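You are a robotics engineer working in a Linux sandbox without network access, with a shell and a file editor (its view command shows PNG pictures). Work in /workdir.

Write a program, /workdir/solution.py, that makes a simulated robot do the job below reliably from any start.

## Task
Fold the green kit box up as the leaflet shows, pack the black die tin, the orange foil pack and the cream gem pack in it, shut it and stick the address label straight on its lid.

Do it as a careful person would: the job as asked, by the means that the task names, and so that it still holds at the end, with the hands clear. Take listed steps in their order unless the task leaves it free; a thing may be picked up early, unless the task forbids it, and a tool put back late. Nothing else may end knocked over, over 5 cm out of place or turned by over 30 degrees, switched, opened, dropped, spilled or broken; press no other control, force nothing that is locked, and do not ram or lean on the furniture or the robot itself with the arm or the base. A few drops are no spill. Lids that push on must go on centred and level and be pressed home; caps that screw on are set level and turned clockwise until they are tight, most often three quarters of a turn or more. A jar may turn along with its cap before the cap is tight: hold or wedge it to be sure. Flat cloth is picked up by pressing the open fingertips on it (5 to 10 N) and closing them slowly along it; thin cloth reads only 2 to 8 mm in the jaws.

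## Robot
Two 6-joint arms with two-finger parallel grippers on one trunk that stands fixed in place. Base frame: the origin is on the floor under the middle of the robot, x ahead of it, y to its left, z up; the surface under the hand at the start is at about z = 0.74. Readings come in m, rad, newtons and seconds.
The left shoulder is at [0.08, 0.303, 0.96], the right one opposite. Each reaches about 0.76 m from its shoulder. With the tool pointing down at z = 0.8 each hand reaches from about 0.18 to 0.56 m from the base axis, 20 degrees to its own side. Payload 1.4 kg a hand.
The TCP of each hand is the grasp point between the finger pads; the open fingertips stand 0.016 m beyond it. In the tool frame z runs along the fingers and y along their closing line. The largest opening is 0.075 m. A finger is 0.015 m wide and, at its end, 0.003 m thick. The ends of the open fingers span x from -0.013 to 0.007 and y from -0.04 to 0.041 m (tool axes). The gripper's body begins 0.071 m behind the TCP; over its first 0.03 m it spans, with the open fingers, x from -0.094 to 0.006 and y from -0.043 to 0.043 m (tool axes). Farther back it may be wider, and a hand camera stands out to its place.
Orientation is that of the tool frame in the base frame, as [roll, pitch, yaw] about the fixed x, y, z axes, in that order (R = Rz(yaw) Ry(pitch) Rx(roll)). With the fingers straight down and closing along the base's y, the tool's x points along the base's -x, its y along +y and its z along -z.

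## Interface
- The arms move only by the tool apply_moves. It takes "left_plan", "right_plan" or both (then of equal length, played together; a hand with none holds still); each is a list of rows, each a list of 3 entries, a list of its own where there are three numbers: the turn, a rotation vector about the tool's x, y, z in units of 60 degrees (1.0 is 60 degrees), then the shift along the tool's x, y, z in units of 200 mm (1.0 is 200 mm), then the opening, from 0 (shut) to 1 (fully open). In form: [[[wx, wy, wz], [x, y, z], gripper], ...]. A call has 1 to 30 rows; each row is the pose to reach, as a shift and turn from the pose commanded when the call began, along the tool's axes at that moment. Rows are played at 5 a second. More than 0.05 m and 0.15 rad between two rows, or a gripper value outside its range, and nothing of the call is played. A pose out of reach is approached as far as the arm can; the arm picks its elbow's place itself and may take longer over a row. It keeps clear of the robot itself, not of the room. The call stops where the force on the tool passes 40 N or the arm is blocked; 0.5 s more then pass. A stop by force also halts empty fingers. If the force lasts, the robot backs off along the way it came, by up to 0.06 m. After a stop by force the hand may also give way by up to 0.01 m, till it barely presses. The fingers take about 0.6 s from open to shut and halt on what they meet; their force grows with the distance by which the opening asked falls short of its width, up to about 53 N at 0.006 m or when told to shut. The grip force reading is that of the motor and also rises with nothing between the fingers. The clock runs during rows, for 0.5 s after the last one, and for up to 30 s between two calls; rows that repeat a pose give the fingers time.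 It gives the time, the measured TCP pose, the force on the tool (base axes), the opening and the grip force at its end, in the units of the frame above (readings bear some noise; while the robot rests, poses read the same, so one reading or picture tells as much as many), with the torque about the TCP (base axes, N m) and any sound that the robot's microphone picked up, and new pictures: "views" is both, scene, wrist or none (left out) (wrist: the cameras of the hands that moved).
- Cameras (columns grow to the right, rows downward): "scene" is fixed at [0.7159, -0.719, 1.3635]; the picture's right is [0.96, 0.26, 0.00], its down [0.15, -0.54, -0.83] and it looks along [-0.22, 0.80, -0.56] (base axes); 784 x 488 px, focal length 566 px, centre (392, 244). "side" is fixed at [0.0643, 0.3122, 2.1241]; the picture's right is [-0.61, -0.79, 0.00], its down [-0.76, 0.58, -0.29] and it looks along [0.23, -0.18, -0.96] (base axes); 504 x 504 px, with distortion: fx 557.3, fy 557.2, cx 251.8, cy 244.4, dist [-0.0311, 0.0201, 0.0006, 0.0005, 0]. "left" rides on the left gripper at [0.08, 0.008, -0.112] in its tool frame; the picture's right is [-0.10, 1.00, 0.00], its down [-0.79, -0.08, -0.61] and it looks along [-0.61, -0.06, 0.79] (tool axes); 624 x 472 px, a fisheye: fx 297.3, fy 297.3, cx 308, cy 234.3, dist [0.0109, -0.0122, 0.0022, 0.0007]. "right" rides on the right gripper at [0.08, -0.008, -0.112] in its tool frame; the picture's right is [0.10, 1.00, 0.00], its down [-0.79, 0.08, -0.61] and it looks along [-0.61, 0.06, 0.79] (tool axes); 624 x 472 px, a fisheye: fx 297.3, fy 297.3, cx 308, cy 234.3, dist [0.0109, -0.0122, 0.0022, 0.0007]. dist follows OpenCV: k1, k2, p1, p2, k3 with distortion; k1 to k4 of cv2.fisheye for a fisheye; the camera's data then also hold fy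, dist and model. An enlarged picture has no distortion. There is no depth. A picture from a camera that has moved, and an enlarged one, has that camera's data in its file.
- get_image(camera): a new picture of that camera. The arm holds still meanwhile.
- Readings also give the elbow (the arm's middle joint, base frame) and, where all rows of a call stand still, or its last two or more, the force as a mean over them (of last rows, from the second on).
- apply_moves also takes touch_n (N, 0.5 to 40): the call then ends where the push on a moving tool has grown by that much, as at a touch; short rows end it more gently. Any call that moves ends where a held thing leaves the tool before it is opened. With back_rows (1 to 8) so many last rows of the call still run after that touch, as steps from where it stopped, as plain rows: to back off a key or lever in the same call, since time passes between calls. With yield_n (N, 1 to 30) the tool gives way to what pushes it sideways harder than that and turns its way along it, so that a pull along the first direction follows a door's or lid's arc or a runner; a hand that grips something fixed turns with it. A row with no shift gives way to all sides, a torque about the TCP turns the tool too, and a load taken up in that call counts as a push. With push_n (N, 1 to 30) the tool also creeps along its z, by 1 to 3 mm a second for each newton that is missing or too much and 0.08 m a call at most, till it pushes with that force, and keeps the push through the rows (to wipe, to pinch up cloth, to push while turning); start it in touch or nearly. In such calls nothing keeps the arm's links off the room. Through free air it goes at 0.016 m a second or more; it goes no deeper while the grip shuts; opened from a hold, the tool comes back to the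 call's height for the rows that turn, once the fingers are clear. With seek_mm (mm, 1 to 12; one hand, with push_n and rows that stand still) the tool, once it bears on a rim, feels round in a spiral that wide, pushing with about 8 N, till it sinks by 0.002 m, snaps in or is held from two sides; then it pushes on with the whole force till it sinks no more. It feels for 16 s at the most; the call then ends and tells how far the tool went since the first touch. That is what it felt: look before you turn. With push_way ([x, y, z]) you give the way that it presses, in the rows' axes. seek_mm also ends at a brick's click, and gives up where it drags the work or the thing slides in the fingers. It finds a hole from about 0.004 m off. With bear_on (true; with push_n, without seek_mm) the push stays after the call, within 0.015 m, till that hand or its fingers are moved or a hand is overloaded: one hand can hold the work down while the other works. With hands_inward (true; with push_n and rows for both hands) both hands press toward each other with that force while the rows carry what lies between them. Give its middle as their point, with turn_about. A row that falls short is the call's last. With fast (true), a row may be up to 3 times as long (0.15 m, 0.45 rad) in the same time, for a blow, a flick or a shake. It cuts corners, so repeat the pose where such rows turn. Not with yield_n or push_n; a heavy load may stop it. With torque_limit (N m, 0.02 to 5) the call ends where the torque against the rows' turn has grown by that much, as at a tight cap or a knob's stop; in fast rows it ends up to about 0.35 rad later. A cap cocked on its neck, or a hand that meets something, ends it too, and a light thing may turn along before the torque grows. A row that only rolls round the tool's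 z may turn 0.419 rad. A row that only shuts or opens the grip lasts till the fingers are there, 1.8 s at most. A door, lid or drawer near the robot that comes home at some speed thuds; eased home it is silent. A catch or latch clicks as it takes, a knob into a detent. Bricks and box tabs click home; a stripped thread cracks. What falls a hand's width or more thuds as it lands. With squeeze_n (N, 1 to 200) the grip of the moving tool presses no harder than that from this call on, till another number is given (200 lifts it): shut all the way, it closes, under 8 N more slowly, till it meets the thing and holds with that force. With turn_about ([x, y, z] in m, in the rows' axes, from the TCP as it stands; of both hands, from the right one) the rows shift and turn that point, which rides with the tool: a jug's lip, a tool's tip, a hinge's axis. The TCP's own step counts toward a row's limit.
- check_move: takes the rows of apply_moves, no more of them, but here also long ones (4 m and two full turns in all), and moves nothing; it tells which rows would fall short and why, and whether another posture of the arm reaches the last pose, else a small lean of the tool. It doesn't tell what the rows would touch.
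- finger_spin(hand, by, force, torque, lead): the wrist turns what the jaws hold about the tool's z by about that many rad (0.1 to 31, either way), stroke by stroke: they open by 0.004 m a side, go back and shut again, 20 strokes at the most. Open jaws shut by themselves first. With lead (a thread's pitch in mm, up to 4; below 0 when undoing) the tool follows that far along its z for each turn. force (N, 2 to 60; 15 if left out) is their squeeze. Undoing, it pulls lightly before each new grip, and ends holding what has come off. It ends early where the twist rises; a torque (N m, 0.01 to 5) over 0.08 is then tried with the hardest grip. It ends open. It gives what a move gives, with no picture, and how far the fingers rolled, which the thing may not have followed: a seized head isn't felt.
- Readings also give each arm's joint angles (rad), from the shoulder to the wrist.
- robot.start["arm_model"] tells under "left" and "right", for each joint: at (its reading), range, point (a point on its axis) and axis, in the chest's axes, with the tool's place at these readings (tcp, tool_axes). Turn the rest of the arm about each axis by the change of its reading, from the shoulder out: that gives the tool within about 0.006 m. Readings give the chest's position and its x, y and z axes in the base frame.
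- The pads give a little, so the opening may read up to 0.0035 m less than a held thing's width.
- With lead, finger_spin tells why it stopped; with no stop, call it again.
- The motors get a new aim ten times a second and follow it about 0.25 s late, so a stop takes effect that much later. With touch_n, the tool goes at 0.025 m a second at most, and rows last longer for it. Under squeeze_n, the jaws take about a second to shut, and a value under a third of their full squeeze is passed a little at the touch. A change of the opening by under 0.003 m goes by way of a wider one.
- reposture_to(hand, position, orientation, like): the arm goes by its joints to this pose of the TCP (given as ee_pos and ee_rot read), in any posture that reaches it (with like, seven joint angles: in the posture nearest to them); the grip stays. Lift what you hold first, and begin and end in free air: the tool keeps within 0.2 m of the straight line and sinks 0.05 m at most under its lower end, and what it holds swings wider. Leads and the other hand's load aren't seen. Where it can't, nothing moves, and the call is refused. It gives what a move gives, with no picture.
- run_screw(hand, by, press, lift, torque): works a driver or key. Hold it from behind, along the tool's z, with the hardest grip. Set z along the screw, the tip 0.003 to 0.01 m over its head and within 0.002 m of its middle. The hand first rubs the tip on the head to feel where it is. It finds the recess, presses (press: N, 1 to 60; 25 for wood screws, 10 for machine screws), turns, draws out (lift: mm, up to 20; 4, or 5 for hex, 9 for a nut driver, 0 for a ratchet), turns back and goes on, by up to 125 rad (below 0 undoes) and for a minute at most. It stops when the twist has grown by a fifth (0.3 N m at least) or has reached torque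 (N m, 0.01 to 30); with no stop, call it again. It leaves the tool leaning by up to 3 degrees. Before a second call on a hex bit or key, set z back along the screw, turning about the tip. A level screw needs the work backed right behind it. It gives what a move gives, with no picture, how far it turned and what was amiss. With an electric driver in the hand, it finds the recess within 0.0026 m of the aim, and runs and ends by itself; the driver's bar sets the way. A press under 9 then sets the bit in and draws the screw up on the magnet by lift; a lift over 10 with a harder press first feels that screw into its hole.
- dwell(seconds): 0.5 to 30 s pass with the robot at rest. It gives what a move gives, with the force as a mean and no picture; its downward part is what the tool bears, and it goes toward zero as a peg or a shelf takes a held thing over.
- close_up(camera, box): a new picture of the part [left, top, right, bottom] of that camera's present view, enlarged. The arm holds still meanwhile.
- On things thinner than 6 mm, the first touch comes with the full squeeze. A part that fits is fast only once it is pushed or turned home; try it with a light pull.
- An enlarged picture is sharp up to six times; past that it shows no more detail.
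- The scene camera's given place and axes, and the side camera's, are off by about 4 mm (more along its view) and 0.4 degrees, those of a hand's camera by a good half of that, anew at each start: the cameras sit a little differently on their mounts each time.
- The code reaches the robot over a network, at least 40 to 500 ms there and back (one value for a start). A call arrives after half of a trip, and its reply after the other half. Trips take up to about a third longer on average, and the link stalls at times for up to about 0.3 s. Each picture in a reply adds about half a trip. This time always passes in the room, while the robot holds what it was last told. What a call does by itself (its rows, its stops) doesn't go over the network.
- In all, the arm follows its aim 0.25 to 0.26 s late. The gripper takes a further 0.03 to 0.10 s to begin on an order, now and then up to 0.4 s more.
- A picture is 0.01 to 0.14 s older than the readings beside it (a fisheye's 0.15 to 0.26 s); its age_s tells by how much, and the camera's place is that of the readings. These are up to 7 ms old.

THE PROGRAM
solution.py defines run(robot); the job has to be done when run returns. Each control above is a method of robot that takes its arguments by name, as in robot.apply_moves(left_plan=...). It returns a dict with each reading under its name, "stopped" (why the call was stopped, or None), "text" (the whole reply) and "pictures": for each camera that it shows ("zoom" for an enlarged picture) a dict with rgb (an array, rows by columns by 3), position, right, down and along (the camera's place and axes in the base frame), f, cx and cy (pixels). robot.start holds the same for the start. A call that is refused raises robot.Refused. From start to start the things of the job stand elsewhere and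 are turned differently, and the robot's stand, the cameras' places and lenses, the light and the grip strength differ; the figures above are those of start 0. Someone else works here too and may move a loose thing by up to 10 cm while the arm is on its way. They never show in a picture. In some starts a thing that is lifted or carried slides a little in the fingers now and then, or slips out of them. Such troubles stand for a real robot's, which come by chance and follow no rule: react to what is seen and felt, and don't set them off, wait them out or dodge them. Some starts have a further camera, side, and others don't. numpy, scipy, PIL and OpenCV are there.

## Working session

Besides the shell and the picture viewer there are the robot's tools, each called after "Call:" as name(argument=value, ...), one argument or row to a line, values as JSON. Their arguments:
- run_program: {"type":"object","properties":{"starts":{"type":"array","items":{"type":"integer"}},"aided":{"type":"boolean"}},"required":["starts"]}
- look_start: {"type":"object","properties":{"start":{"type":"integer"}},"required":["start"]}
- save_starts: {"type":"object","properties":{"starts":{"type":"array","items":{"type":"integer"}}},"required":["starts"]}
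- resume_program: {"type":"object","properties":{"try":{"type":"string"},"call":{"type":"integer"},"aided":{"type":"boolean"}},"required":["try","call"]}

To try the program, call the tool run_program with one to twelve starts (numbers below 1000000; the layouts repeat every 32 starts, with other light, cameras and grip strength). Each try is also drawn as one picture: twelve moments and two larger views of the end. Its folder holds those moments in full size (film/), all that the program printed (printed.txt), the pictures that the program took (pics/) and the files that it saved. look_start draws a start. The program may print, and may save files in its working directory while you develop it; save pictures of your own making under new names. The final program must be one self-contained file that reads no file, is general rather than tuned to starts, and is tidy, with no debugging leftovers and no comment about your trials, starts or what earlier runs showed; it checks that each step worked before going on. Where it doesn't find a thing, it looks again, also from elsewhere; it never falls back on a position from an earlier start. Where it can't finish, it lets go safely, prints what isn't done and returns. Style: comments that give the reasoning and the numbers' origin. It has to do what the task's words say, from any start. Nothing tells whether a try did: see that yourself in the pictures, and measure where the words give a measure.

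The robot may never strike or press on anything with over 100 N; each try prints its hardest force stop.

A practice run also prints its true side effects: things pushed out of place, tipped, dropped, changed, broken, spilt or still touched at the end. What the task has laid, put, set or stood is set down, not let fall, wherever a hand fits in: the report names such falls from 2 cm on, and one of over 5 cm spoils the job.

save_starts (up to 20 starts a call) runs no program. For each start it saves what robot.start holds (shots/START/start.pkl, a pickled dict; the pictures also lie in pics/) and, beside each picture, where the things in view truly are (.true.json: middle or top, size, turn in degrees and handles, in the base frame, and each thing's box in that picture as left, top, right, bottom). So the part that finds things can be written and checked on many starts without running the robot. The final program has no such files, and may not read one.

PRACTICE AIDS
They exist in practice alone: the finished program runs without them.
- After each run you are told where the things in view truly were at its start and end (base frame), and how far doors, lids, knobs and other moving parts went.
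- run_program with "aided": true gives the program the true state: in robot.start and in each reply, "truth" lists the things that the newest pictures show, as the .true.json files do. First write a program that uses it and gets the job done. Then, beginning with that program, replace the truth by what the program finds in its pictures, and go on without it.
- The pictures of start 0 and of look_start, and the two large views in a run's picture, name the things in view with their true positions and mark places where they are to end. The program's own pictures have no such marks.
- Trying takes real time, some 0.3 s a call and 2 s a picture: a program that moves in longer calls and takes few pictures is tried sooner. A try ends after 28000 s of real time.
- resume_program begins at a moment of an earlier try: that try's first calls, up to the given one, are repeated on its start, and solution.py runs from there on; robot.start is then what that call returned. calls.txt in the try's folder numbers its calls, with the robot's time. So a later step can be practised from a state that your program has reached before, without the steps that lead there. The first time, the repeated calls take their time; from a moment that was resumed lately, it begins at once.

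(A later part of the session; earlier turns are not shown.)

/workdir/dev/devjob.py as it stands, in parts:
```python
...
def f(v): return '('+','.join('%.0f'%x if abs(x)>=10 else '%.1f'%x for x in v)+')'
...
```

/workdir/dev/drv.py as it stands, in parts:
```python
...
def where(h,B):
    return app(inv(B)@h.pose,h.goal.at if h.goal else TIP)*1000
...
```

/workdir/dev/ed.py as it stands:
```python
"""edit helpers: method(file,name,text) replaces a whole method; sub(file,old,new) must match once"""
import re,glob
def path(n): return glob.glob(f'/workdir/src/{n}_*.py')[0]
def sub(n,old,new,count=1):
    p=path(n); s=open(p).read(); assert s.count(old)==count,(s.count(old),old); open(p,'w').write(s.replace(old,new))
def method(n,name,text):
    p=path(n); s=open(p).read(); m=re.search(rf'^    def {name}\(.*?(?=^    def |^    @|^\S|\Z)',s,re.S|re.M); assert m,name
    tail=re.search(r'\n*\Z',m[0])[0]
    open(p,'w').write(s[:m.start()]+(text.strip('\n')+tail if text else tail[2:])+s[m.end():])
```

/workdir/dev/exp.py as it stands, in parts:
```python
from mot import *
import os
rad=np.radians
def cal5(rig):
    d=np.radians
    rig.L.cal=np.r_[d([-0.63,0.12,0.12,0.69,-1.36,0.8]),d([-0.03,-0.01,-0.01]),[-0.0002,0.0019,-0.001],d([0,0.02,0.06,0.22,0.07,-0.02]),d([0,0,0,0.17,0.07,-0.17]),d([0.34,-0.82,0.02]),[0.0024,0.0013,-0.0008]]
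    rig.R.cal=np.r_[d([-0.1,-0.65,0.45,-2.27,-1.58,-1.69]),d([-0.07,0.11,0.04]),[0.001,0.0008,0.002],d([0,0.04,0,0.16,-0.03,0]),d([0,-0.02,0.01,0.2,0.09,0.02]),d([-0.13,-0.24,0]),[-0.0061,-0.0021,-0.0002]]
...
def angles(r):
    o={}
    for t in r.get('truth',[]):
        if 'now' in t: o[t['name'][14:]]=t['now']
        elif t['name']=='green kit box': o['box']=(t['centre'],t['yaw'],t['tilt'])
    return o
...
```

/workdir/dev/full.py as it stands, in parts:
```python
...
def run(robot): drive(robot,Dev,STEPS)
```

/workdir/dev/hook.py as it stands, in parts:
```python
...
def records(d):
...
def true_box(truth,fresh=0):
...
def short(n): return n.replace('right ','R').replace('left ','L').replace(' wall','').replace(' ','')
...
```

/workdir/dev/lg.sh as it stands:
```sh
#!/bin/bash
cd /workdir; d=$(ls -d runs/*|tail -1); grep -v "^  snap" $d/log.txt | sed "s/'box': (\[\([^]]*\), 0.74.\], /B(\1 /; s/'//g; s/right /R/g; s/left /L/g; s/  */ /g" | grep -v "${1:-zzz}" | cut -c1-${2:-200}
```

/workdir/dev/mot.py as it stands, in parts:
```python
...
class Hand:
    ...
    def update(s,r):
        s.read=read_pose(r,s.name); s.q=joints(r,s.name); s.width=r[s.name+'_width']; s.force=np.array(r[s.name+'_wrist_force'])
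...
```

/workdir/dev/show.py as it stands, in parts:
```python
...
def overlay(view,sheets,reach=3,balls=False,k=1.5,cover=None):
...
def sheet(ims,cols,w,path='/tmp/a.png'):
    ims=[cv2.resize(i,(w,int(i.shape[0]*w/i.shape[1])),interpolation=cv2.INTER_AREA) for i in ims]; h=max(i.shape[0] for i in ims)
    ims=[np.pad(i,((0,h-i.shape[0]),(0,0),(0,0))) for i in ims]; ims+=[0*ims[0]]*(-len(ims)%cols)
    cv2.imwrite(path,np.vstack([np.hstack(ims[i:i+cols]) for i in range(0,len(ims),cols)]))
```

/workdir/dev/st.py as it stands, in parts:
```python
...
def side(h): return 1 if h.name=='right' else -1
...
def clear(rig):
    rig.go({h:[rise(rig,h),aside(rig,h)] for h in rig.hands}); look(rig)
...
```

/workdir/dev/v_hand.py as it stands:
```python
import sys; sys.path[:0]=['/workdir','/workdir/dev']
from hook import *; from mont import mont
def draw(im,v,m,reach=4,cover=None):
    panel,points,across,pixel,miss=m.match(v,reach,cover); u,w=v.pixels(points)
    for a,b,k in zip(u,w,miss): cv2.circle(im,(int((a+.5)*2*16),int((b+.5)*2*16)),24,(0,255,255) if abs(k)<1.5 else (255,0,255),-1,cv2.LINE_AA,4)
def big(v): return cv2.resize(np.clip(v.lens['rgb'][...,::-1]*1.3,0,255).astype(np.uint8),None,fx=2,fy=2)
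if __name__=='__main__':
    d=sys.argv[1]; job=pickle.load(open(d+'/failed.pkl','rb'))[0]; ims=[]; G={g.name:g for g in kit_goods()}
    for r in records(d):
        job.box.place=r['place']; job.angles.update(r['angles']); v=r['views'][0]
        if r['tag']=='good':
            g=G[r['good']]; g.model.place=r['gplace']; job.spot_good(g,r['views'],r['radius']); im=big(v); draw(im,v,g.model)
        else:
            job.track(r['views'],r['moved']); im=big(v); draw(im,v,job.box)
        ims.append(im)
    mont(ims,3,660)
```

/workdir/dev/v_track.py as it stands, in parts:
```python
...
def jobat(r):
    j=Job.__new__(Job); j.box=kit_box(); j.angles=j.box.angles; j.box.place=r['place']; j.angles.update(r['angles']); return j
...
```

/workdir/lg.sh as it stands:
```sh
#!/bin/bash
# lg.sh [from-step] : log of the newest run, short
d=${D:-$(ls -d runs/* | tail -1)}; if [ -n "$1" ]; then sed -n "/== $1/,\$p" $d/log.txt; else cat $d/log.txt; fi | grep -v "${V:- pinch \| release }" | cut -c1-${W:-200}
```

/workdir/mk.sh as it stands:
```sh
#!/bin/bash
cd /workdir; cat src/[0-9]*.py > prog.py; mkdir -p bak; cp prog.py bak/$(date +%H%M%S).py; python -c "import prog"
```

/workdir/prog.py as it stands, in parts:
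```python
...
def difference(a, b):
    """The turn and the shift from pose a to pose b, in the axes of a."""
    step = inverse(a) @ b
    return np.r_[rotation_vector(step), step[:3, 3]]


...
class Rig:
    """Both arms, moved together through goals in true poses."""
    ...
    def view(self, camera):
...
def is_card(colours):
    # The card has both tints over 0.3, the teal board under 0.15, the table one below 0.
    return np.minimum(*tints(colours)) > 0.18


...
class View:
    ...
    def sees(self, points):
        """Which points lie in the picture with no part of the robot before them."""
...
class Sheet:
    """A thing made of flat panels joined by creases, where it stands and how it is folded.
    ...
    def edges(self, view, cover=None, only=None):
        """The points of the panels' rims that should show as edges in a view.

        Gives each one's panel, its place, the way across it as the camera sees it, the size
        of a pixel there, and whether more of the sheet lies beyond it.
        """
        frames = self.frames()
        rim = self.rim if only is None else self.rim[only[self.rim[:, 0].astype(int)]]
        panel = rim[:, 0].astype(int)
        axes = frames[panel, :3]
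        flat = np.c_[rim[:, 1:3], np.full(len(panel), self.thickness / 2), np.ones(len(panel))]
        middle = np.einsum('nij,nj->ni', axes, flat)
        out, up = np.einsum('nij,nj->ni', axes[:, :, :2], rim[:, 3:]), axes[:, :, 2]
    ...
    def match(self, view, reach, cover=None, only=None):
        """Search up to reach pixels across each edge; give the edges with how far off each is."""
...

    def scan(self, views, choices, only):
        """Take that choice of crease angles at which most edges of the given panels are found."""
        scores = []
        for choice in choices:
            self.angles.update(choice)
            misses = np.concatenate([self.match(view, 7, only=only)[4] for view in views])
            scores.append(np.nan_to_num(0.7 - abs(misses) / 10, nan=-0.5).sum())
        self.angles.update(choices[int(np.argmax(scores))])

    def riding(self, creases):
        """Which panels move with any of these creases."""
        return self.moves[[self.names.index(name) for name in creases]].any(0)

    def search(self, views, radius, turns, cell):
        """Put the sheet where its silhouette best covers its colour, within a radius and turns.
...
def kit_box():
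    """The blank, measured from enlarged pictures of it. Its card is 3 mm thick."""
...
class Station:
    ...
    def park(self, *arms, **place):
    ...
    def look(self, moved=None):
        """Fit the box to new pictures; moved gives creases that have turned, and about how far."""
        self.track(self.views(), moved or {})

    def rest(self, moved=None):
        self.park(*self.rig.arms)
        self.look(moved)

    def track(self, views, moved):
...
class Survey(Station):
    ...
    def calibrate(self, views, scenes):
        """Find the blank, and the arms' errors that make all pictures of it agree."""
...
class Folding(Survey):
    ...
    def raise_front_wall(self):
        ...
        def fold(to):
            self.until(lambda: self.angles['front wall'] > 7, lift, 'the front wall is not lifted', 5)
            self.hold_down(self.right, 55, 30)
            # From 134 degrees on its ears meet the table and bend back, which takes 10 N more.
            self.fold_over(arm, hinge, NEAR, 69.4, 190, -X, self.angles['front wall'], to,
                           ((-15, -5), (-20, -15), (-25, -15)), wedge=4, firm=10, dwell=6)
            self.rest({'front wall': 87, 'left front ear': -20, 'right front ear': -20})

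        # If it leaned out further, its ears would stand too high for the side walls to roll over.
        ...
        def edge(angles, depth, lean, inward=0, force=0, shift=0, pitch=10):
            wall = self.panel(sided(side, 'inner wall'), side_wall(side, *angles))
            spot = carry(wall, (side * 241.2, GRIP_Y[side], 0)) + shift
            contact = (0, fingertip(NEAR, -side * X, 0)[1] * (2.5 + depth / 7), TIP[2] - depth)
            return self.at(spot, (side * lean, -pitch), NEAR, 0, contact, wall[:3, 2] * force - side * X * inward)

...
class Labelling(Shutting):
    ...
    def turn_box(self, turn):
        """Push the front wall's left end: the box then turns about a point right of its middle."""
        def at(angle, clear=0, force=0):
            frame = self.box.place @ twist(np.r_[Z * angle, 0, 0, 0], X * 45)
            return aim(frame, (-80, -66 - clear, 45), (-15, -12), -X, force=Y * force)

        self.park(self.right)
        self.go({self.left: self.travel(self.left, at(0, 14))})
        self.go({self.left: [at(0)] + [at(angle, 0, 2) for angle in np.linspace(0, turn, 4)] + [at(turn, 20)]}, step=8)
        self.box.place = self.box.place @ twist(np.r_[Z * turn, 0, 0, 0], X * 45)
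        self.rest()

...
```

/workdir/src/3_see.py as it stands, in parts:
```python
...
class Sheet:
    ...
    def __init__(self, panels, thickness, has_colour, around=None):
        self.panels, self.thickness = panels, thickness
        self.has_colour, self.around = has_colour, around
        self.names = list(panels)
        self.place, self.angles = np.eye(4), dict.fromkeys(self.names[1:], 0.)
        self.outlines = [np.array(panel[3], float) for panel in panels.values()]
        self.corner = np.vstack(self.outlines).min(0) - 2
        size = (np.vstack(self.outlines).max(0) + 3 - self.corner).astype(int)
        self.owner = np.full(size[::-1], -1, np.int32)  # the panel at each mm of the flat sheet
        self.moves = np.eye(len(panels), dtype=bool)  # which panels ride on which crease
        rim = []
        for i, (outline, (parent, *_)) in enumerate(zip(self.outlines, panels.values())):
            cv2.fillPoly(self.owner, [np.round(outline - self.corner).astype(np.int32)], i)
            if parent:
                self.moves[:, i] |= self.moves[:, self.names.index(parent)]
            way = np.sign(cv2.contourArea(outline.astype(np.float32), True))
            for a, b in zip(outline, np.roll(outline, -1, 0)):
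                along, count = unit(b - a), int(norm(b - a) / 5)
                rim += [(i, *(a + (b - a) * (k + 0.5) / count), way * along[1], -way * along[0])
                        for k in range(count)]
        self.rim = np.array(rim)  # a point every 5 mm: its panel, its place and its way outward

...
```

```bash
cd /workdir; D=runs/088_start1 W=150 V=' pinch \| release \| prise \| hold_down ' ./lg.sh place_blank | grep -v '^  \. .*fold_over' | head -50; echo; cat runs/088_start7/log.txt | cut -c1-150
```

```text
== place_blank call 112 t 143
 look 122 0.96 744 (390,117,-91) err (1.4,-7.4,3.0) Rinner 7/8
 look 132 0.95 727 (392,113,-91) err (0.5,-7.1,3.2) Rinner 16/16
 look 142 0.96 737 (392,110,-92) err (1.4,-7.0,2.0) Rbackear 0/0
 look 152 0.96 734 (394,107,-92) err (1.5,-7.3,2.6) Rbackear 9/8
 look 162 0.96 727 (395,106,-93) err (0.4,-6.5,3.3) Linner 14/15
 look 172 0.96 744 (395,106,-93) err (1.5,-6.3,3.1) Lbackear 10/10
== prise_sides call 172 t 244
 look 182 0.95 739 (393,107,-92) err (0.6,-6.7,3.7) front -1/0
 look 192 0.89 694 (391,107,-92) err (0.7,-6.7,2.7) front 3/4
 look 202 0.91 707 (390,107,-92) err (0.8,-7.0,3.4) front 5/6
 look 212 0.93 723 (388,107,-92) err (1.1,-7.2,3.3) front 13/13
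 look 225 0.65 640 (393,108,-95) err (1.1,-7.4,2.0) front 110/85 Rfrontear -15/-10 Lfrontear -15/-10
== raise_front_wall call 225 t 343
  . 228 turn_front_ear L (-130,-100,43) e(-1.1,-0.4,-0.5) r0 F(1,0,2) w0.0
  . 229 turn_front_ear L (-59,-38,44) e(1.8,-6.1,-0.3) r1 F(-2,4,-1) w0.0
  . 230 turn_front_ear L (-223,-63,43) e(-0.8,0.8,0.5) r1 F(1,-2,0) w0.0
 look 236 0.64 657 (394,107,-96) err (1.2,-6.9,2.5) front 111/85 Rfrontear -15/-10 Lfrontear -4/85
  . 239 turn_front_ear L (-136,-93,43) e(-0,-1.9,1.7) r0 F(1,-1,3) w0.0
  . 240 turn_front_ear L (-59,-38,44) e(1.6,-6.4,0.1) r1 F(-1,4,-1) w0.0
  . 241 turn_front_ear L (-223,-63,43) e(1.4,0.3,-0.1) r0 F(0,1,-1) w0.0
 look 247 0.64 658 (395,106,-96) err (0.8,-6.8,2.8) front 112/85 Rfrontear -15/-10 Lfrontear -4/88
  . 250 turn_front_ear L (-136,-93,43) e(0.8,1.2,0.6) r0 F(-0,-1,1) w0.0
  . 251 turn_front_ear L (-59,-38,44) e(1.9,-5.6,0.8) r1 F(-0,-3,1) w0.0
  . 252 turn_front_ear L (-223,-63,43) e(2.7,-0.9,-1.6) r0 F(-3,4,-1) w0.0
 look 258 0.65 668 (396,106,-96) err (0.8,-6.6,2.2) front 112/85 Rfrontear -15/-10 Lfrontear -4/90
  . 261 turn_front_ear L (-136,-93,43) e(-1,2.1,3.3) r0 F(0,-0,2) w0.0
  . 262 turn_front_ear L (-59,-38,44) e(0.6,-6.6,-0.5) r1 F(-0,3,-0) w0.0
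  . 263 turn_front_ear L (-223,-63,43) e(0.7,1.5,0.9) r0 F(3,-3,1) w0.0
 look 269 0.64 656 (396,106,-96) err (0.6,-6.4,2.1) front 112/85 Rfrontear -15/-10 Lfrontear -4/91
  . 272 turn_front_ear L (-136,-93,43) e(1.1,1.7,1.3) r0 F(-0,0,1) w0.0
  . 273 turn_front_ear L (-59,-38,44) e(1.2,-6.5,-0.1) r1 F(-1,3,-1) w0.0
  . 274 turn_front_ear L (-223,-63,43) e(2,-1.3,-0.6) r1 F(1,-1,-1) w0.0
 look 280 0.64 659 (395,106,-97) err (0.4,-6.5,2.3) front 112/85 Rfrontear -15/-10 Lfrontear -4/92
FAILED Unfinished('the left front ear does not stand') ['turn_in_ears:1287', 'fold_till:1245', 'until:964']
== failed call 280 t 444

cal False 4.6 s (1.0,-0.5,-1.3)
cal False 5.1 s (1.0,-0.5,-1.3)
cal False 4.3 s (1.0,-0.5,-1.3)
FAILED Unfinished('the blank was not seen well enough to measure the arms') ['survey:1000']
== failed call 143 t 188
```

```bash
cd /workdir; D=runs/088_start4 W=165 ./lg.sh pack_goods | grep -v 'fold_flap\|fold_wing\|hold_front' | head -48; echo; D=runs/088_start6 W=165 ./lg.sh lock_left | tail -12
```

```text
== pack_goods call 398 t 606
 look 412 0.55 1077 (383,-32,-91) err (-1.0,2.8,-1.8) front 93/89 flap 57/? Rfrontear 86/90 Rwalltop 93/89 Rinner 93/90 Lfrontear 85/90 Linner 95/90
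 look 419 0.55 709 (383,-31,-91) err (-1.1,1.9,-5.1) front 88/91 Rfrontear 85/90 Rwalltop 94/89 Rinner 94/90 Lfrontear 83/90
 look 432 0.57 1156 (385,-31,-91) err (-1.0,1.4,-2.2) Rfrontear 84/90 Rwalltop 93/89 Lfrontear 83/90 Lwalltop 93/89 Linner 94/90 Lwing 86/85
 look 439 0.57 752 (383,-30,-91) err (-0.9,-0.5,-2.9) front 89/90 Rwalltop 94/89 Lfrontear 80/90 Lwalltop 94/89 Linner 95/90
 look 452 0.57 1246 (385,-32,-90) err (-0.5,2.6,-2.4) Rfrontear 83/90 Rwalltop 94/89 Rwing 90/90 Lfrontear 81/90 Lwalltop 93/89
== prepare_lid call 452 t 701
  . 453 tuck_lid R (30,86,216) e(1.1,-0.2,0.8) r0 F(0,-0,2) w0.0
  . 454 tuck_lid R (30,-44,140) e(-1,0.5,1.6) r1 F(0,1,3) w0.0
  . 455 tuck_lid L (-95,26,92) e(-1.1,1,0.2) r1 F(-2,-3,1) w66.3
  . 456 tuck_lid L (-95,26,72) e(-14,1.1,-14) r4 F(-0,-1,5) w66.6
  . 457 tuck_lid R (-30,-73,143) e(0.8,-2.3,-1) r1 F(3,-4,1) w0.0
  . 458 tuck_lid R (-30,-45,101) e(1,7.2,2.4) r2 F(2,-5,2) w0.0 L (-95,26,72) e(-20,-3.9,-17) r6 F(-1,-1,0) w66.3
  . 459 tuck_lid R (-30,-51,73) e(-3.2,13,9.1) r4 F(-1,-1,6) w0.0 L (-95,26,72) e(-11,-5.9,-11) r3 F(-3,-5,1) w66.3
  . 460 tuck_lid R (200,-80,140) e(-0.4,-0.4,1) r1 F(-1,-2,-1) w0.0
  . 461 tuck_lid L (-95,26,72) e(-4.3,-5.4,-4.3) r2 F(-8,-2,11) w66.0
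  . 462 tuck_lid L (-95,26,72) e(-3.5,-5.5,1.4) r2 F(-6,-2,20) w65.7
  . 464 tuck_lid L (-95,26,142) e(0,-0.2,-1.7) r0 F(-2,-1,-2) w66.3
 look 469 0.44 697 (410,-40,-88) err (-0.2,2.6,-1.0) back 90/? lid 55/? flap -10/? Rfrontear 83/90 Rwalltop 93/89 Lfrontear 81/90 Lwalltop 93/89
  . 470 tuck_lid R (30,109,197) e(1.6,-1,1.8) r1 F(1,1,1) w0.0
  . 471 tuck_lid R (30,-35,156) e(1.1,-9.7,-4.4) r3 F(1,3,0) w0.0
  . 472 tuck_lid L (-95,26,92) e(-0.9,0.7,1.2) r1 F(-0,-1,2) w66.3
  . 473 tuck_lid L (-95,26,72) e(-17,-5.5,-16) r5 F(0,2,3) w66.6
  . 474 tuck_lid R (-30,-45,188) e(-0.2,-3.1,0.1) r0 F(2,-3,-1) w0.0
  . 475 tuck_lid R (-30,-45,101) e(2.6,10,3.2) r3 F(1,-2,1) w0.0 L (-95,26,72) e(-20,-7.7,-19) r6 F(-2,-4,2) w66.3
  . 476 tuck_lid R (-30,-51,73) e(0.1,16,8.7) r4 F(0,1,4) w0.0 L (-95,26,72) e(-12,-6,-13) r3 F(-3,-4,-0) w66.3
  . 477 tuck_lid R (200,-80,140) e(-0.1,1,0.6) r0 F(-1,-0,0) w0.0
  . 478 tuck_lid L (-95,26,72) e(-3.3,-4.7,-5.7) r2 F(-6,-4,9) w66.3
  . 479 tuck_lid L (-95,26,72) e(-2.5,-4.6,0.5) r2 F(-7,-2,19) w65.7
  . 481 tuck_lid L (-95,26,142) e(0.3,-0.6,-1.3) r0 F(-3,-4,-1) w66.3
 look 486 0.60 781 (409,-46,-87) err (-1.2,2.9,-1.2) lid 55/? flap 44/? Rfrontear 83/90 Rwalltop 93/89 Lfrontear 82/90 Lwalltop 93/89
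  . 487 tuck_lid R (30,92,214) e(1.1,-0.2,0.4) r0 F(0,3,-0) w0.0
  . 488 tuck_lid R (30,-44,144) e(2.4,-3.1,-3.2) r2 F(0,2,-0) w0.0
  . 489 tuck_lid L (-95,26,92) e(-1.3,1,1.9) r0 F(-0,1,1) w66.0
  . 490 tuck_lid L (-95,26,72) e(-17,-4.3,-17) r5 F(2,1,3) w66.3
  . 491 tuck_lid R (-30,-72,154) e(0.3,-1.9,-0) r0 F(1,-4,0) w0.0
  . 492 tuck_lid R (-30,-45,101) e(2.3,12,3.4) r3 F(-1,2,1) w0.0 L (-95,26,72) e(-20,-7.1,-19) r6 F(-3,-4,2) w66.0
  . 493 tuck_lid R (-30,-51,73) e(-0.1,16,9.3) r4 F(1,1,3) w0.0 L (-95,26,72) e(-12,-6.4,-13) r3 F(-3,-7,1) w66.0
  . 494 tuck_lid R (200,-80,140) e(-0.3,-0.3,0.7) r1 F(-0,-3,-0) w0.0
  . 495 tuck_lid L (-95,26,72) e(-4.1,-5,-5.7) r2 F(-7,-3,11) w65.7
  . 496 tuck_lid L (-95,26,72) e(-3.4,-4.8,0.8) r2 F(-8,-2,19) w65.4
  . 498 tuck_lid L (-95,26,142) e(0.6,-0.1,-1.2) r0 F(2,3,-1) w66.0
 look 503 0.63 802 (410,-53,-87) err (-1.2,2.9,-2.3) lid 55/? flap 44/? Rfrontear 83/90 Rwalltop 93/89 Lfrontear 82/90 Lwalltop 93/89
FAILED Unfinished('the lid is not shut') ['shut_lid:1682', 'until:964']
== failed call 503 t 799

 spot 367 die tin True (376,-41,3.0,90) inbox(30,-15,3.0,-0.5) err (3.9,-8.6,0.0) -1.0
  . 368 find_good L (-434,55,135) e(0.8,0.9,-0.5) r0 F(1,-4,-1) w0.0
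 spot 370 foil pack False (0.0,0.0,0.0,0.0)  err (-377,-368,-9.0) -70.0
  . 371 find_good L (-347,2.4,135) e(0.5,0.7,-1) r0 F(0,4,0) w0.0
 spot 373 foil pack False (0.0,0.0,0.0,0.0)  err (-377,-368,-9.0) -70.0
  . 374 find_good L (-329,96,135) e(0.1,-2,-1.4) r0 F(-1,-4,0) w0.0
 spot 376 foil pack False (0.0,0.0,0.0,0.0)  err (-377,-368,-9.0) -70.0
  ! 377 ['the left forearm leant on something, up to 28 N', 'stopped in row 9 (left hand): the arm was blocked (forearm on something outside); the commanded pose is 
  STOP find_good 1586 Blocked('stopped in row 9 (left hand): the arm was blocked (forearm on something outside); the commanded pose is now the measured one')
  . 377 find_good L (-541,15,135) e(6,4.2,1.8) r1 F(0,0,0) w0.0
FAILED Blocked('stopped in row 9 (left hand): the arm was blocked (forearm on something outside); the commanded pose is now the measured one') ['pack_goods:1520', 'p
== failed call 377 t 618
```

```bash
cd /workdir; cat dev/v_track.py dev/v_spot.py; ls dev; ls runs/088_start4 runs/088_start4/film; ls runs/088_start4/pics | tail -22 | tr '\n' ' '
```

```text
import sys; sys.path[:0]=['/workdir','/workdir/dev']
from devjob import *
from show import *
def jobat(r):
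    j=Job.__new__(Job); j.box=kit_box(); j.angles=j.box.angles; j.box.place=r['place']; j.angles.update(r['angles']); return j
if __name__=='__main__':
    ns=[int(x) for x in sys.argv[2:]]; ims=[]; prev=None
    for r in records(sys.argv[1]):
        if r['tag']!='track' or ns and r['n'] not in ns: continue
        j=jobat(r)
        if prev and ns and r['n']-prev[1]<12: j.box.place=prev[0].box.place; j.angles.update(prev[0].angles)
        old=dict(j.angles); t=time.time(); q=j.track(r['views'],r['moved']); prev=j,r['n']; B,A=true_box(r['truth'],r['n']-2)
        print(r['n'],'%.1fs %.2f %d'%(time.time()-t,*q[:2]),f([*j.box.place[:2,3],yaw_of(j.box.place)]),'err',f(difference(B,j.box.place)[2:5]) if B is not None else '',' '.join('%s %.0f/%s'%(short(k),v,'%.0f'%A[k] if k in A else '?') for k,v in j.angles.items() if (k in r['moved'] and len(r['moved'])<9) or abs(v-old[k])>2.5 or abs(v-A.get(k,v))>3))
        ims+=[overlay(v,[j.box]) for v in r['views']]
    if ns: sheet(ims,3,620)
import sys; sys.path[:0]=['/workdir','/workdir/dev']
from v_hand import *
from devjob import f
d=sys.argv[1]; job=Job.__new__(Job); job.box=kit_box(); job.angles=job.box.angles; G={g.name:g for g in kit_goods()}; L=[]
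fit=Sheet.fit; search=Sheet.search
def fit2(s,*a,**k): r=fit(s,*a,**k); L.append('%.2f/%d'%r[:2]); return r
def search2(s,*a,**k): r=search(s,*a,**k); L.append('s%.2f'%r); return r
Sheet.fit=fit2; Sheet.search=search2
for r in records(d):
    job.box.place=r['place']; job.angles.update(r['angles'])
    if r['tag']=='good' and (len(sys.argv)<3 or str(r['n']) in sys.argv[2:]):
        for g in G.values():
            c=r['views'][0].camera; L.clear(); t=job.spot_good(g,r['views'][0],r['gplace'][:2,3],r['radius']); r['views'][0].camera=c
            if t or g.name==r['good']: print(r['n'],g.name[:4],t,f(g.model.place[:3,3]) if t else '',' '.join(L))
__pycache__
base.py
box.py
clear.py
colfit.py
devjob.py
drv.py
dry.py
ed.py
exp.py
exp2.py
fit0.py
fit1.py
full.py
hook.py
lay.py
lg.sh
maps.py
mont.py
mot.py
mot2.py
rect0.py
show.py
st.py
stiff.py
v_chart.py
v_clear.py
v_goods.py
v_hand.py
v_label.py
v_spot.py
v_track.py
runs/088_start4:
calls.txt
failed.pkl
film
film.png
lock_left.pkl
lock_right.pkl
log.txt
pack_goods.pkl
pics
place_blank.pkl
prepare_lid.pkl
printed.txt
prise_sides.pkl
raise_front_wall.pkl
rec.pkl
solution.py
survey.pkl
turn_in_ears.pkl

runs/088_start4/film:
00_0s.png
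01_36s.png
02_109s.png
03_167s.png
04_282s.png
05_368s.png
06_438s.png
07_482s.png
08_590s.png
09_643s.png
10_767s.png
11_800s.png
490_right.json 490_right.png 491_scene.json 491_scene.png 506_left.json 506_left.png 507_right.json 507_right.png 508_scene.json 508_scene.png 523_left.json 523_left.png 524_right.json 524_right.png 525_scene.json 525_scene.png 540_left.json 540_left.png 541_right.json 541_right.png 542_scene.json 542_scene.png 
```

```bash
cd /workdir; python dev/v_track.py runs/088_start1 225
```

```text
225 1.1s 0.65 640 (393,108,-95) err (1.1,-7.4,2.0) front 110/85 Rfrontear -15/-10 Lfrontear -15/-10
```

View /tmp/a.png

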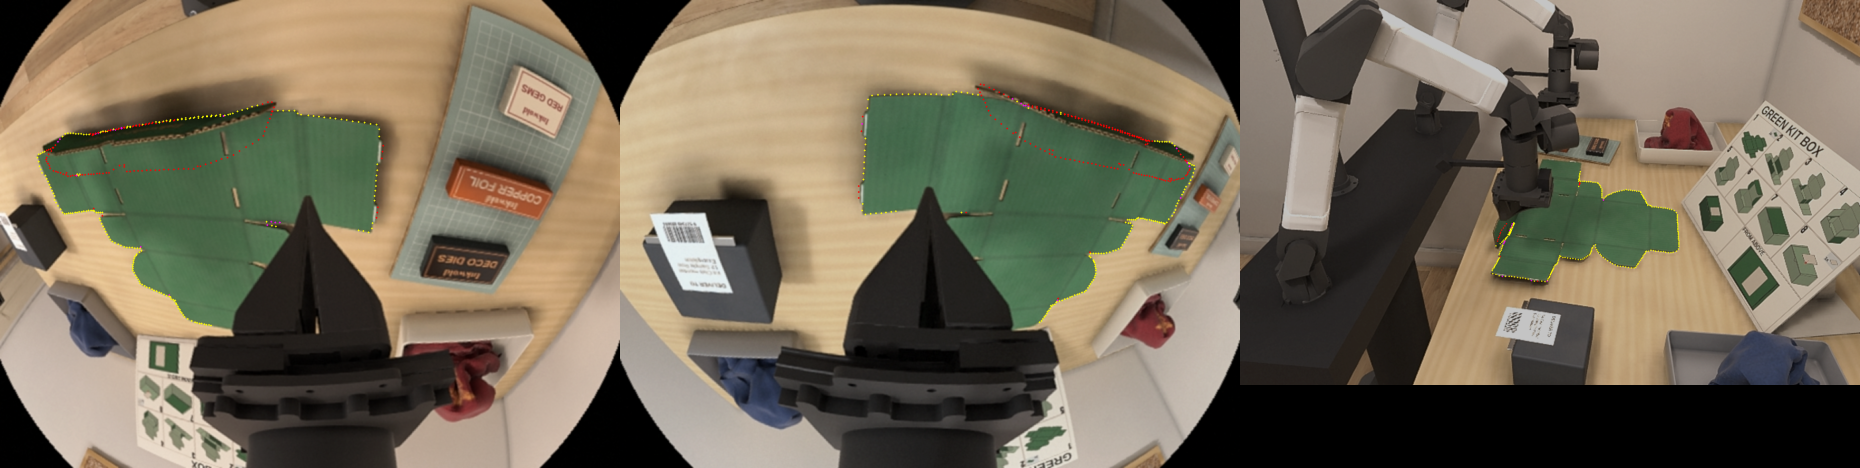

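```bash
cd /workdir; cat dev/show.py; cat > /tmp/t.py <<'EOF'
import sys; sys.path[:0]=['/workdir','/workdir/dev']
from v_track import *
r=next(r for r in records('runs/088_start1') if r['n']==225)
j=jobat(r); j.track(r['views'],r['moved']); b=j.box; V=r['views']
for only in (b.riding(['front wall'])&~b.riding(['left front ear','right front ear']), b.riding(['front wall'])):
  for a in (70,78,82,85,88,92,100,106,110,114,120):
    j.angles.update({'front wall':a,'left front ear':-10,'right front ear':-10})
    M=[b.match(v,7,only=only)[4] for v in V]
    print(a,[(len(m),int(np.isfinite(m).sum())) for m in M],round(np.nan_to_num(0.7-abs(np.concatenate(M))/10,nan=-0.5).sum()),end=' | ')
  print()
j.angles['front wall']=85
ims=[]
for v,(x,y) in zip(V[:2],((30,80),(340,60))):
    o=overlay(v,[b]); a=v.image.clip(0,255).astype(np.uint8); c=a.copy(); c[~is_card(v.image)]=(255,0,255)
    ims+=[cv2.resize(np.ascontiguousarray(i[y:y+120,x:x+260]),None,fx=2.4,fy=2.4,interpolation=cv2.INTER_NEAREST) for i in (np.asarray(o),a,c)]
cv2.imwrite('/tmp/a.png',np.vstack([np.hstack(ims[:3]),np.hstack(ims[3:])])[...,::-1])
EOF
python /tmp/t.py
```

```text
import cv2, numpy as np
def overlay(view,sheets,reach=3,balls=False,k=1.5,cover=None):
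    import prog
    im=cv2.resize(np.ascontiguousarray(view.lens['rgb'][...,::-1]),None,fx=k,fy=k,interpolation=cv2.INTER_CUBIC)
    im=np.clip(im*(115/max(60,np.median(im))),0,255).astype(np.uint8)
    if balls:
        for c,r in zip(*view.balls):
            d=c-view.eye
            if np.linalg.norm(d)<r+25 or d@view.camera[:3,2]<0: continue
            u=prog.unit(np.cross(d,[0.1,0.2,1])); v=prog.unit(np.cross(d,u)); t=np.linspace(0,6.28,30)[:,None]
            x,y=view.pixels(c+r*(np.cos(t)*u+np.sin(t)*v)); cv2.polylines(im,[np.int32(np.c_[x,y]*k)],True,(255,200,0),1)
    for s in sheets:
        panel,P,a,px,m=s.match(view,reach,cover); x,y=view.pixels(P)
        for X,Y,M in zip(x,y,m): cv2.circle(im,(int((X+.5)*k),int((Y+.5)*k)),1,(0,255,255) if abs(M)<1.5 else (255,0,255) if np.isfinite(M) else (0,0,255),-1)
    return im
def sheet(ims,cols,w,path='/tmp/a.png'):
    ims=[cv2.resize(i,(w,int(i.shape[0]*w/i.shape[1])),interpolation=cv2.INTER_AREA) for i in ims]; h=max(i.shape[0] for i in ims)
    ims=[np.pad(i,((0,h-i.shape[0]),(0,0),(0,0))) for i in ims]; ims+=[0*ims[0]]*(-len(ims)%cols)
    cv2.imwrite(path,np.vstack([np.hstack(ims[i:i+cols]) for i in range(0,len(ims),cols)]))
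70 [(86, 26), (83, 7), (11, 11)] -54 | 78 [(88, 38), (82, 8), (11, 11)] -31 | 82 [(90, 39), (68, 12), (12, 12)] -24 | 85 [(86, 37), (84, 13), (12, 12)] -31 | 88 [(83, 33), (90, 13), (12, 12)] -37 | 92 [(81, 30), (85, 13), (13, 13)] -35 | 100 [(79, 33), (79, 12), (15, 15)] -26 | 106 [(78, 30), (78, 13), (17, 17)] -28 | 110 [(77, 35), (78, 14), (17, 17)] -22 | 114 [(76, 36), (78, 16), (7, 7)] -27 | 120 [(76, 34), (76, 15), (13, 5)] -37 | 
70 [(152, 43), (128, 7), (41, 29)] -96 | 78 [(140, 75), (152, 29), (39, 30)] -31 | 82 [(153, 82), (136, 33), (40, 33)] -14 | 85 [(150, 79), (139, 41), (40, 33)] -7 | 88 [(147, 71), (154, 44), (39, 30)] -23 | 92 [(145, 64), (150, 40), (38, 32)] -31 | 100 [(143, 64), (143, 38), (42, 33)] -35 | 106 [(140, 55), (142, 39), (41, 30)] -41 | 110 [(138, 60), (142, 40), (39, 29)] -35 | 114 [(136, 60), (140, 41), (24, 17)] -42 | 120 [(136, 57), (136, 40), (33, 12)] -58 | 
```

View /tmp/a.png

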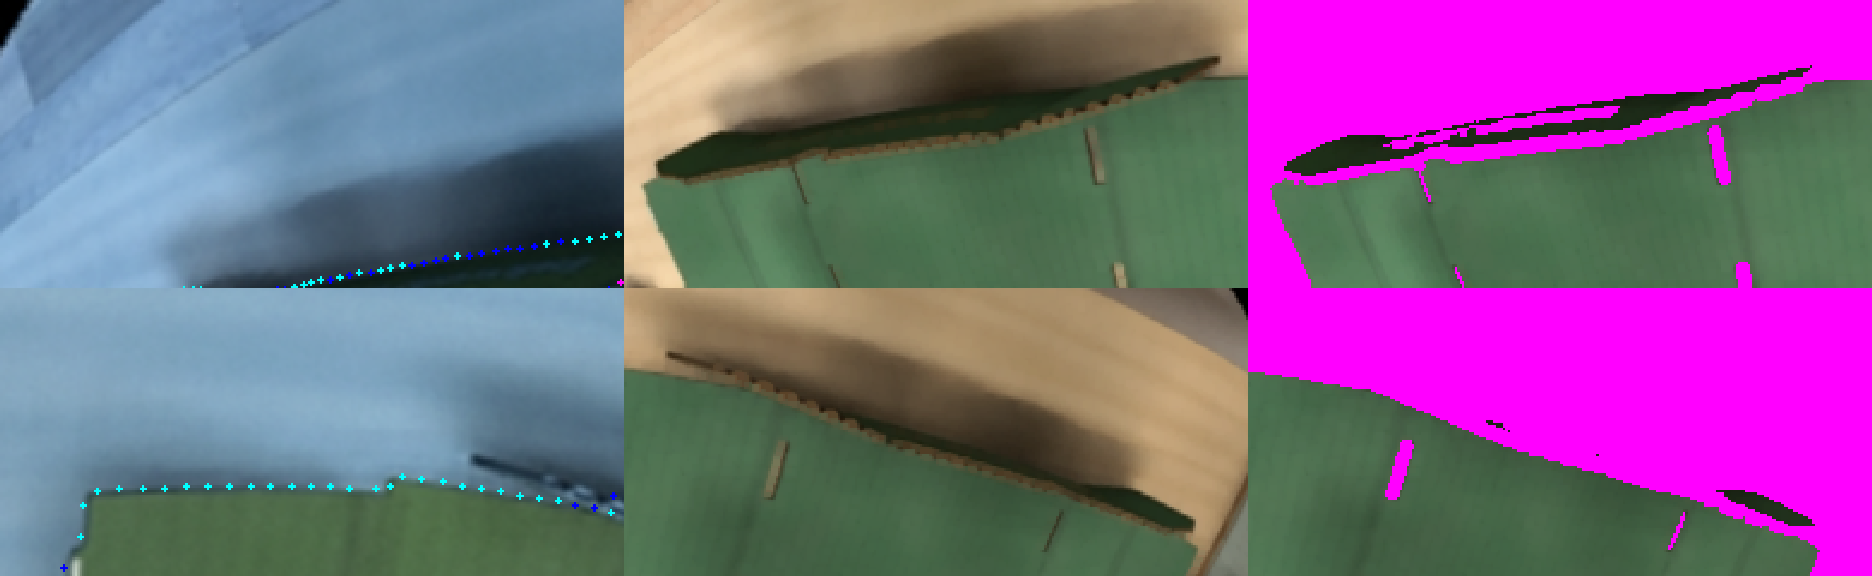

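```bash
cd /workdir; cat > dev/bench.py <<'EOF'
"""track accuracy over recorded looks: python dev/bench.py run..."""
import sys; sys.path[:0]=['/workdir','/workdir/dev']
from v_track import *
from multiprocessing import Pool
cv2.setNumThreads(1)
def one(d):
    out=[]; last={}
    for r in records(d):
        if r['tag']!='track': continue
        B,A=true_box(r['truth'],r['n']-2); last.update(A)
        if not r['moved']: continue
        j=jobat(r)
        for k,v in last.items():
            if k not in r['moved'] and abs(j.angles[k]-v)>12 and k in A: j.angles[k]=v
        q=j.track(r['views'],r['moved'])
        out+=[(d[5:].replace('_start','/'),r['n'],short(k),j.angles[k],A[k],q[0]) for k in r['moved'] if k in A and len(r['moved'])<9]
    return out
if __name__=='__main__':
    R=sum(Pool(2).map(one,sys.argv[1:],1),[]); G={}
    for d,n,k,e,t,q in R: G.setdefault(k.lstrip('LR')+('^' if t>50 else '_'),[]).append(e-t)
    print(' '.join('%s n%d %+.1f~%.1f'%(k,len(v),np.median(v),np.sqrt(np.mean(np.minimum(np.square(v),36)))) for k,v in sorted(G.items())))
    print('share %.3f'%np.mean([r[5] for r in R]),'BAD',' '.join('%s:%d %s %.0f/%.0f'%r[:5] for r in R if abs(r[3]-r[4])>(10 if 'top' in r[2] else 5.5)))
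EOF
export OMP_NUM_THREADS=1; time python dev/bench.py runs/082_start[123] runs/088_start[146]
```

```text
back^ n8 -0.1~0.3 back_ n5 -0.2~0.2 backear^ n8 +0.2~0.3 backear_ n12 +0.1~0.3 front^ n15 -0.2~2.6 front_ n16 -0.8~1.1 frontear^ n19 +0.4~0.4 frontear_ n14 +1.4~2.8 inner_ n22 -0.8~2.4 outer^ n8 -1.6~2.5 walltop_ n8 +6.1~4.9 wing^ n2 +0.3~1.1
share 0.777 BAD 082/1:296 Rwalltop 91/8 082/1:296 Rinner 93/30 082/3:226 Rinner 38/31 088/1:225 front 110/85 088/4:253 Rinner 32/26 088/6:185 front 80/88 088/6:185 Rfrontear -0/-21 088/6:315 Lwalltop 18/8
real	0m43.017s
user	1m19.265s
sys	0m0.698s
```

```bash
cd /workdir; sed -i 's/self.corner = np.vstack(self.outlines).min(0) - 2/self.corner = np.vstack(self.outlines).min(0) - 3/; s/max(0) + 3 - self.corner/max(0) + 5 - self.corner/' src/3_see.py; ./mk.sh; export OMP_NUM_THREADS=1; for P in 3,99,0 3,3,0 3,3,1 2.2,2.2,1; do echo "P=$P"; P=$P python dev/bench.py runs/082_start[123] runs/088_start[146] 2>&1 | tail -2; done
```

```text
P=3,99,0
back^ n8 -0.0~0.3 back_ n5 +0.0~0.2 backear^ n8 +0.2~0.3 backear_ n12 +0.1~0.3 front^ n15 -0.5~1.9 front_ n16 -0.8~1.1 frontear^ n19 +0.3~0.4 frontear_ n14 +0.8~2.4 inner_ n22 -0.9~1.7 outer^ n8 -0.5~1.5 walltop_ n8 +2.5~3.9 wing^ n2 -0.1~0.7
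share 0.796 BAD 082/1:296 Rwalltop 89/8 082/1:296 Rinner 96/30 088/6:197 front 84/95 088/6:197 Lfrontear -32/-40 088/6:197 Rfrontear -32/-40
P=3,3,0
back^ n8 -0.1~0.3 back_ n5 +0.1~0.2 backear^ n8 +0.2~0.3 backear_ n12 +0.1~0.3 front^ n15 -0.5~1.9 front_ n16 -0.8~1.1 frontear^ n19 +0.3~0.4 frontear_ n14 +0.8~2.4 inner_ n22 -0.9~1.8 outer^ n8 -0.4~1.5 walltop_ n8 +3.4~4.0 wing^ n2 -0.0~0.6
share 0.798 BAD 082/1:296 Rwalltop 90/8 082/1:296 Rinner 96/30 088/6:197 front 84/95 088/6:197 Lfrontear -32/-40 088/6:197 Rfrontear -31/-40
P=3,3,1
back^ n8 -0.1~0.3 back_ n5 +0.1~0.2 backear^ n8 +0.2~0.3 backear_ n12 +0.1~0.3 front^ n15 -0.5~2.4 front_ n16 -0.8~1.1 frontear^ n19 +0.3~0.4 frontear_ n14 +0.7~2.9 inner_ n22 -0.9~2.2 outer^ n8 -0.2~1.0 walltop_ n8 +3.4~3.9 wing^ n2 -0.0~0.6
share 0.793 BAD 082/1:296 Rwalltop 90/8 082/1:296 Rinner 96/30 082/2:303 Rwalltop 94/7 082/2:303 Rinner 91/26 088/1:225 front 108/85 088/6:197 front 84/95 088/6:197 Lfrontear -32/-40 088/6:197 Rfrontear -31/-40
P=2.2,2.2,1
back^ n8 +0.1~0.3 back_ n5 +0.1~0.2 backear^ n8 +0.7~0.8 backear_ n12 +0.1~0.3 front^ n15 -0.3~1.0 front_ n16 -0.8~1.1 frontear^ n19 +0.4~0.5 frontear_ n14 +0.7~0.8 inner_ n22 -0.8~2.1 outer^ n8 -0.2~1.1 walltop_ n8 +3.2~3.9 wing^ n2 +0.8~0.9
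share 0.810 BAD 082/1:296 Rwalltop 90/8 082/1:296 Rinner 96/30 082/2:303 Rwalltop 94/7 082/2:303 Rinner 93/26
```

```bash
cd /workdir; cat > /tmp/e.py <<'EOF'
import sys; sys.path.insert(0,'dev')
from ed import *
sub(3,"import os\nBAND,BAND2,KIDS=map(float,os.environ.get('P','3,3,1').split(','))\n\n\n","")
sub(3,"""        shows &= inside >= 0
        # Cut card shows a brown band. Before the table only its inner side is clear, before
        # more card its outer side.
        band = (self.is_cut[chosen] * (self.has_colour is is_card) * (((view.eye - middle) * out).sum(1) > 0)
                * self.thickness * abs((across * up).sum(1)) / pixel)
        shows |= (band > BAND) & (outside >= 0)
        points = np.where(((band > BAND2) & (outside < 0))[:, None], 2 * middle - points, points)
        shows &= (before > distance - 6) & view.sees(points)
""","""        # From 2 pixels on, the cut of the card shows as a brown band. Before more card its outer
        # side is the clear one, before the table its inner side.
        banded = (self.is_cut[chosen] & (self.has_colour is is_card) & (((view.eye - middle) * out).sum(1) > 0)
                  & (self.thickness * abs((across * up).sum(1)) > 2.2 * pixel))
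        points = np.where((banded & (outside < 0))[:, None], 2 * middle - points, points)
        banded &= outside >= 0
        shows = (shows & (inside >= 0) | banded) & (before > distance - 6) & view.sees(points)
""")
sub(3,"outside >= 0, band * (outside >= 0))]","outside >= 0, banded)]")
sub(3,"inner, band = self.edges","inner, banded = self.edges")
sub(3,"np.where(band[:, None] > BAND, ","np.where(banded[:, None], ")
sub(3,"of a pixel there, and whether more of the sheet lies beyond it.","of a pixel there, whether more of the sheet lies beyond it, and whether the cut lies before it.")
sub(4,"box.riding([name]) & (~box.riding(unknown) | bool(KIDS)))","box.riding([name]))")
method(3,'scan','''
    def scan(self, views, choices, only):
        """Take that choice of crease angles at which most edges of the given panels are found.

        The first choice is the expected one, and each 7 degrees from it cost one point of an edge.
        """
        scores = []
        for choice in choices:
            self.angles.update(choice)
            misses = np.concatenate([self.match(view, 7, only=only)[4] for view in views])
            surprise = sum(abs(choice[name] - choices[0][name]) for name in choice) / 7
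            scores.append(np.nan_to_num(0.7 - abs(misses) / 10, nan=-0.5).sum() - surprise)
        self.angles.update(choices[int(np.argmax(scores))])
''')
sub(5,"""            self.rest({'front wall': 87, 'left front ear': -20, 'right front ear': -20})
""","""            self.park(self.right)
            self.park(self.left, y=55)  # from its usual place a hand sees this wall edge-on
            self.look({'front wall': 87, 'left front ear': -20, 'right front ear': -20})
""")
EOF
python /tmp/e.py && ./mk.sh; export OMP_NUM_THREADS=1;  python dev/bench.py runs/082_start[123] runs/088_start[146] 2>&1 | tail -2
cat > dev/v_cal.py <<'EOF'
import sys; sys.path[:0]=['/workdir','/workdir/dev']
from v_track import *
import copy
fit=Sheet.fit; L=[]
def fit2(s,*a,**k): r=fit(s,*a,**k); L.append('%.2f/%d'%r[:2]); return r
Sheet.fit=fit2
class J(Job):
    def adjust(s,sights,blank): m=super().adjust(sights,blank); print('  adjust',len(sights),round(m,2)); return m
for d in sys.argv[1:]:
    r=next(records(d)); j=J.__new__(J); j.box=kit_box(); j.angles=j.box.angles; j.rig=Rig.__new__(Rig); j.rig.arms=j.left,j.right=r['arms']; L.clear()
    ok=j.calibrate(r['views'],r['scenes']); B,_=true_box(r['truth']); print(d,ok,f(difference(B,j.box.place)[2:5]))
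    if not ok:
        print('L',*L[-22::2]); print('R',*L[-21::2]); sheet([overlay(v,[j.box]) for v in r['views'][1::2]+r['scenes'][:1]],4,460)
EOF
python dev/v_cal.py runs/088_start[1467] 2>&1 | tail -20
```

```text
back^ n8 +0.1~0.3 back_ n5 +0.1~0.2 backear^ n8 +0.7~0.8 backear_ n12 +0.1~0.3 front^ n15 -0.3~1.0 front_ n16 -0.8~1.1 frontear^ n19 +0.4~0.5 frontear_ n14 +0.7~0.8 inner_ n22 -0.9~1.4 outer^ n8 -0.2~1.0 walltop_ n8 +1.5~2.9 wing^ n2 +0.9~0.9
share 0.814 BAD 
  adjust 22 0.74
  adjust 22 0.72
runs/088_start1 True (0.9,3.5,-9.1)
  adjust 22 0.68
  adjust 22 0.63
runs/088_start4 True (-1.1,-2.6,4.9)
  adjust 22 0.89
  adjust 22 0.91
runs/088_start6 True (-0.2,-2.1,-2.3)
runs/088_start7 False (1.0,-0.5,-1.3)
L 0.97/234 0.95/231 0.94/212 0.89/197 0.95/225 0.96/247 0.98/207 0.95/225 0.99/219 0.98/213 0.97/240
R 0.00/0 0.00/0 0.00/0 0.00/0 0.00/0 0.00/0 0.00/1 0.00/0 0.00/0 0.00/0 0.00/0
```

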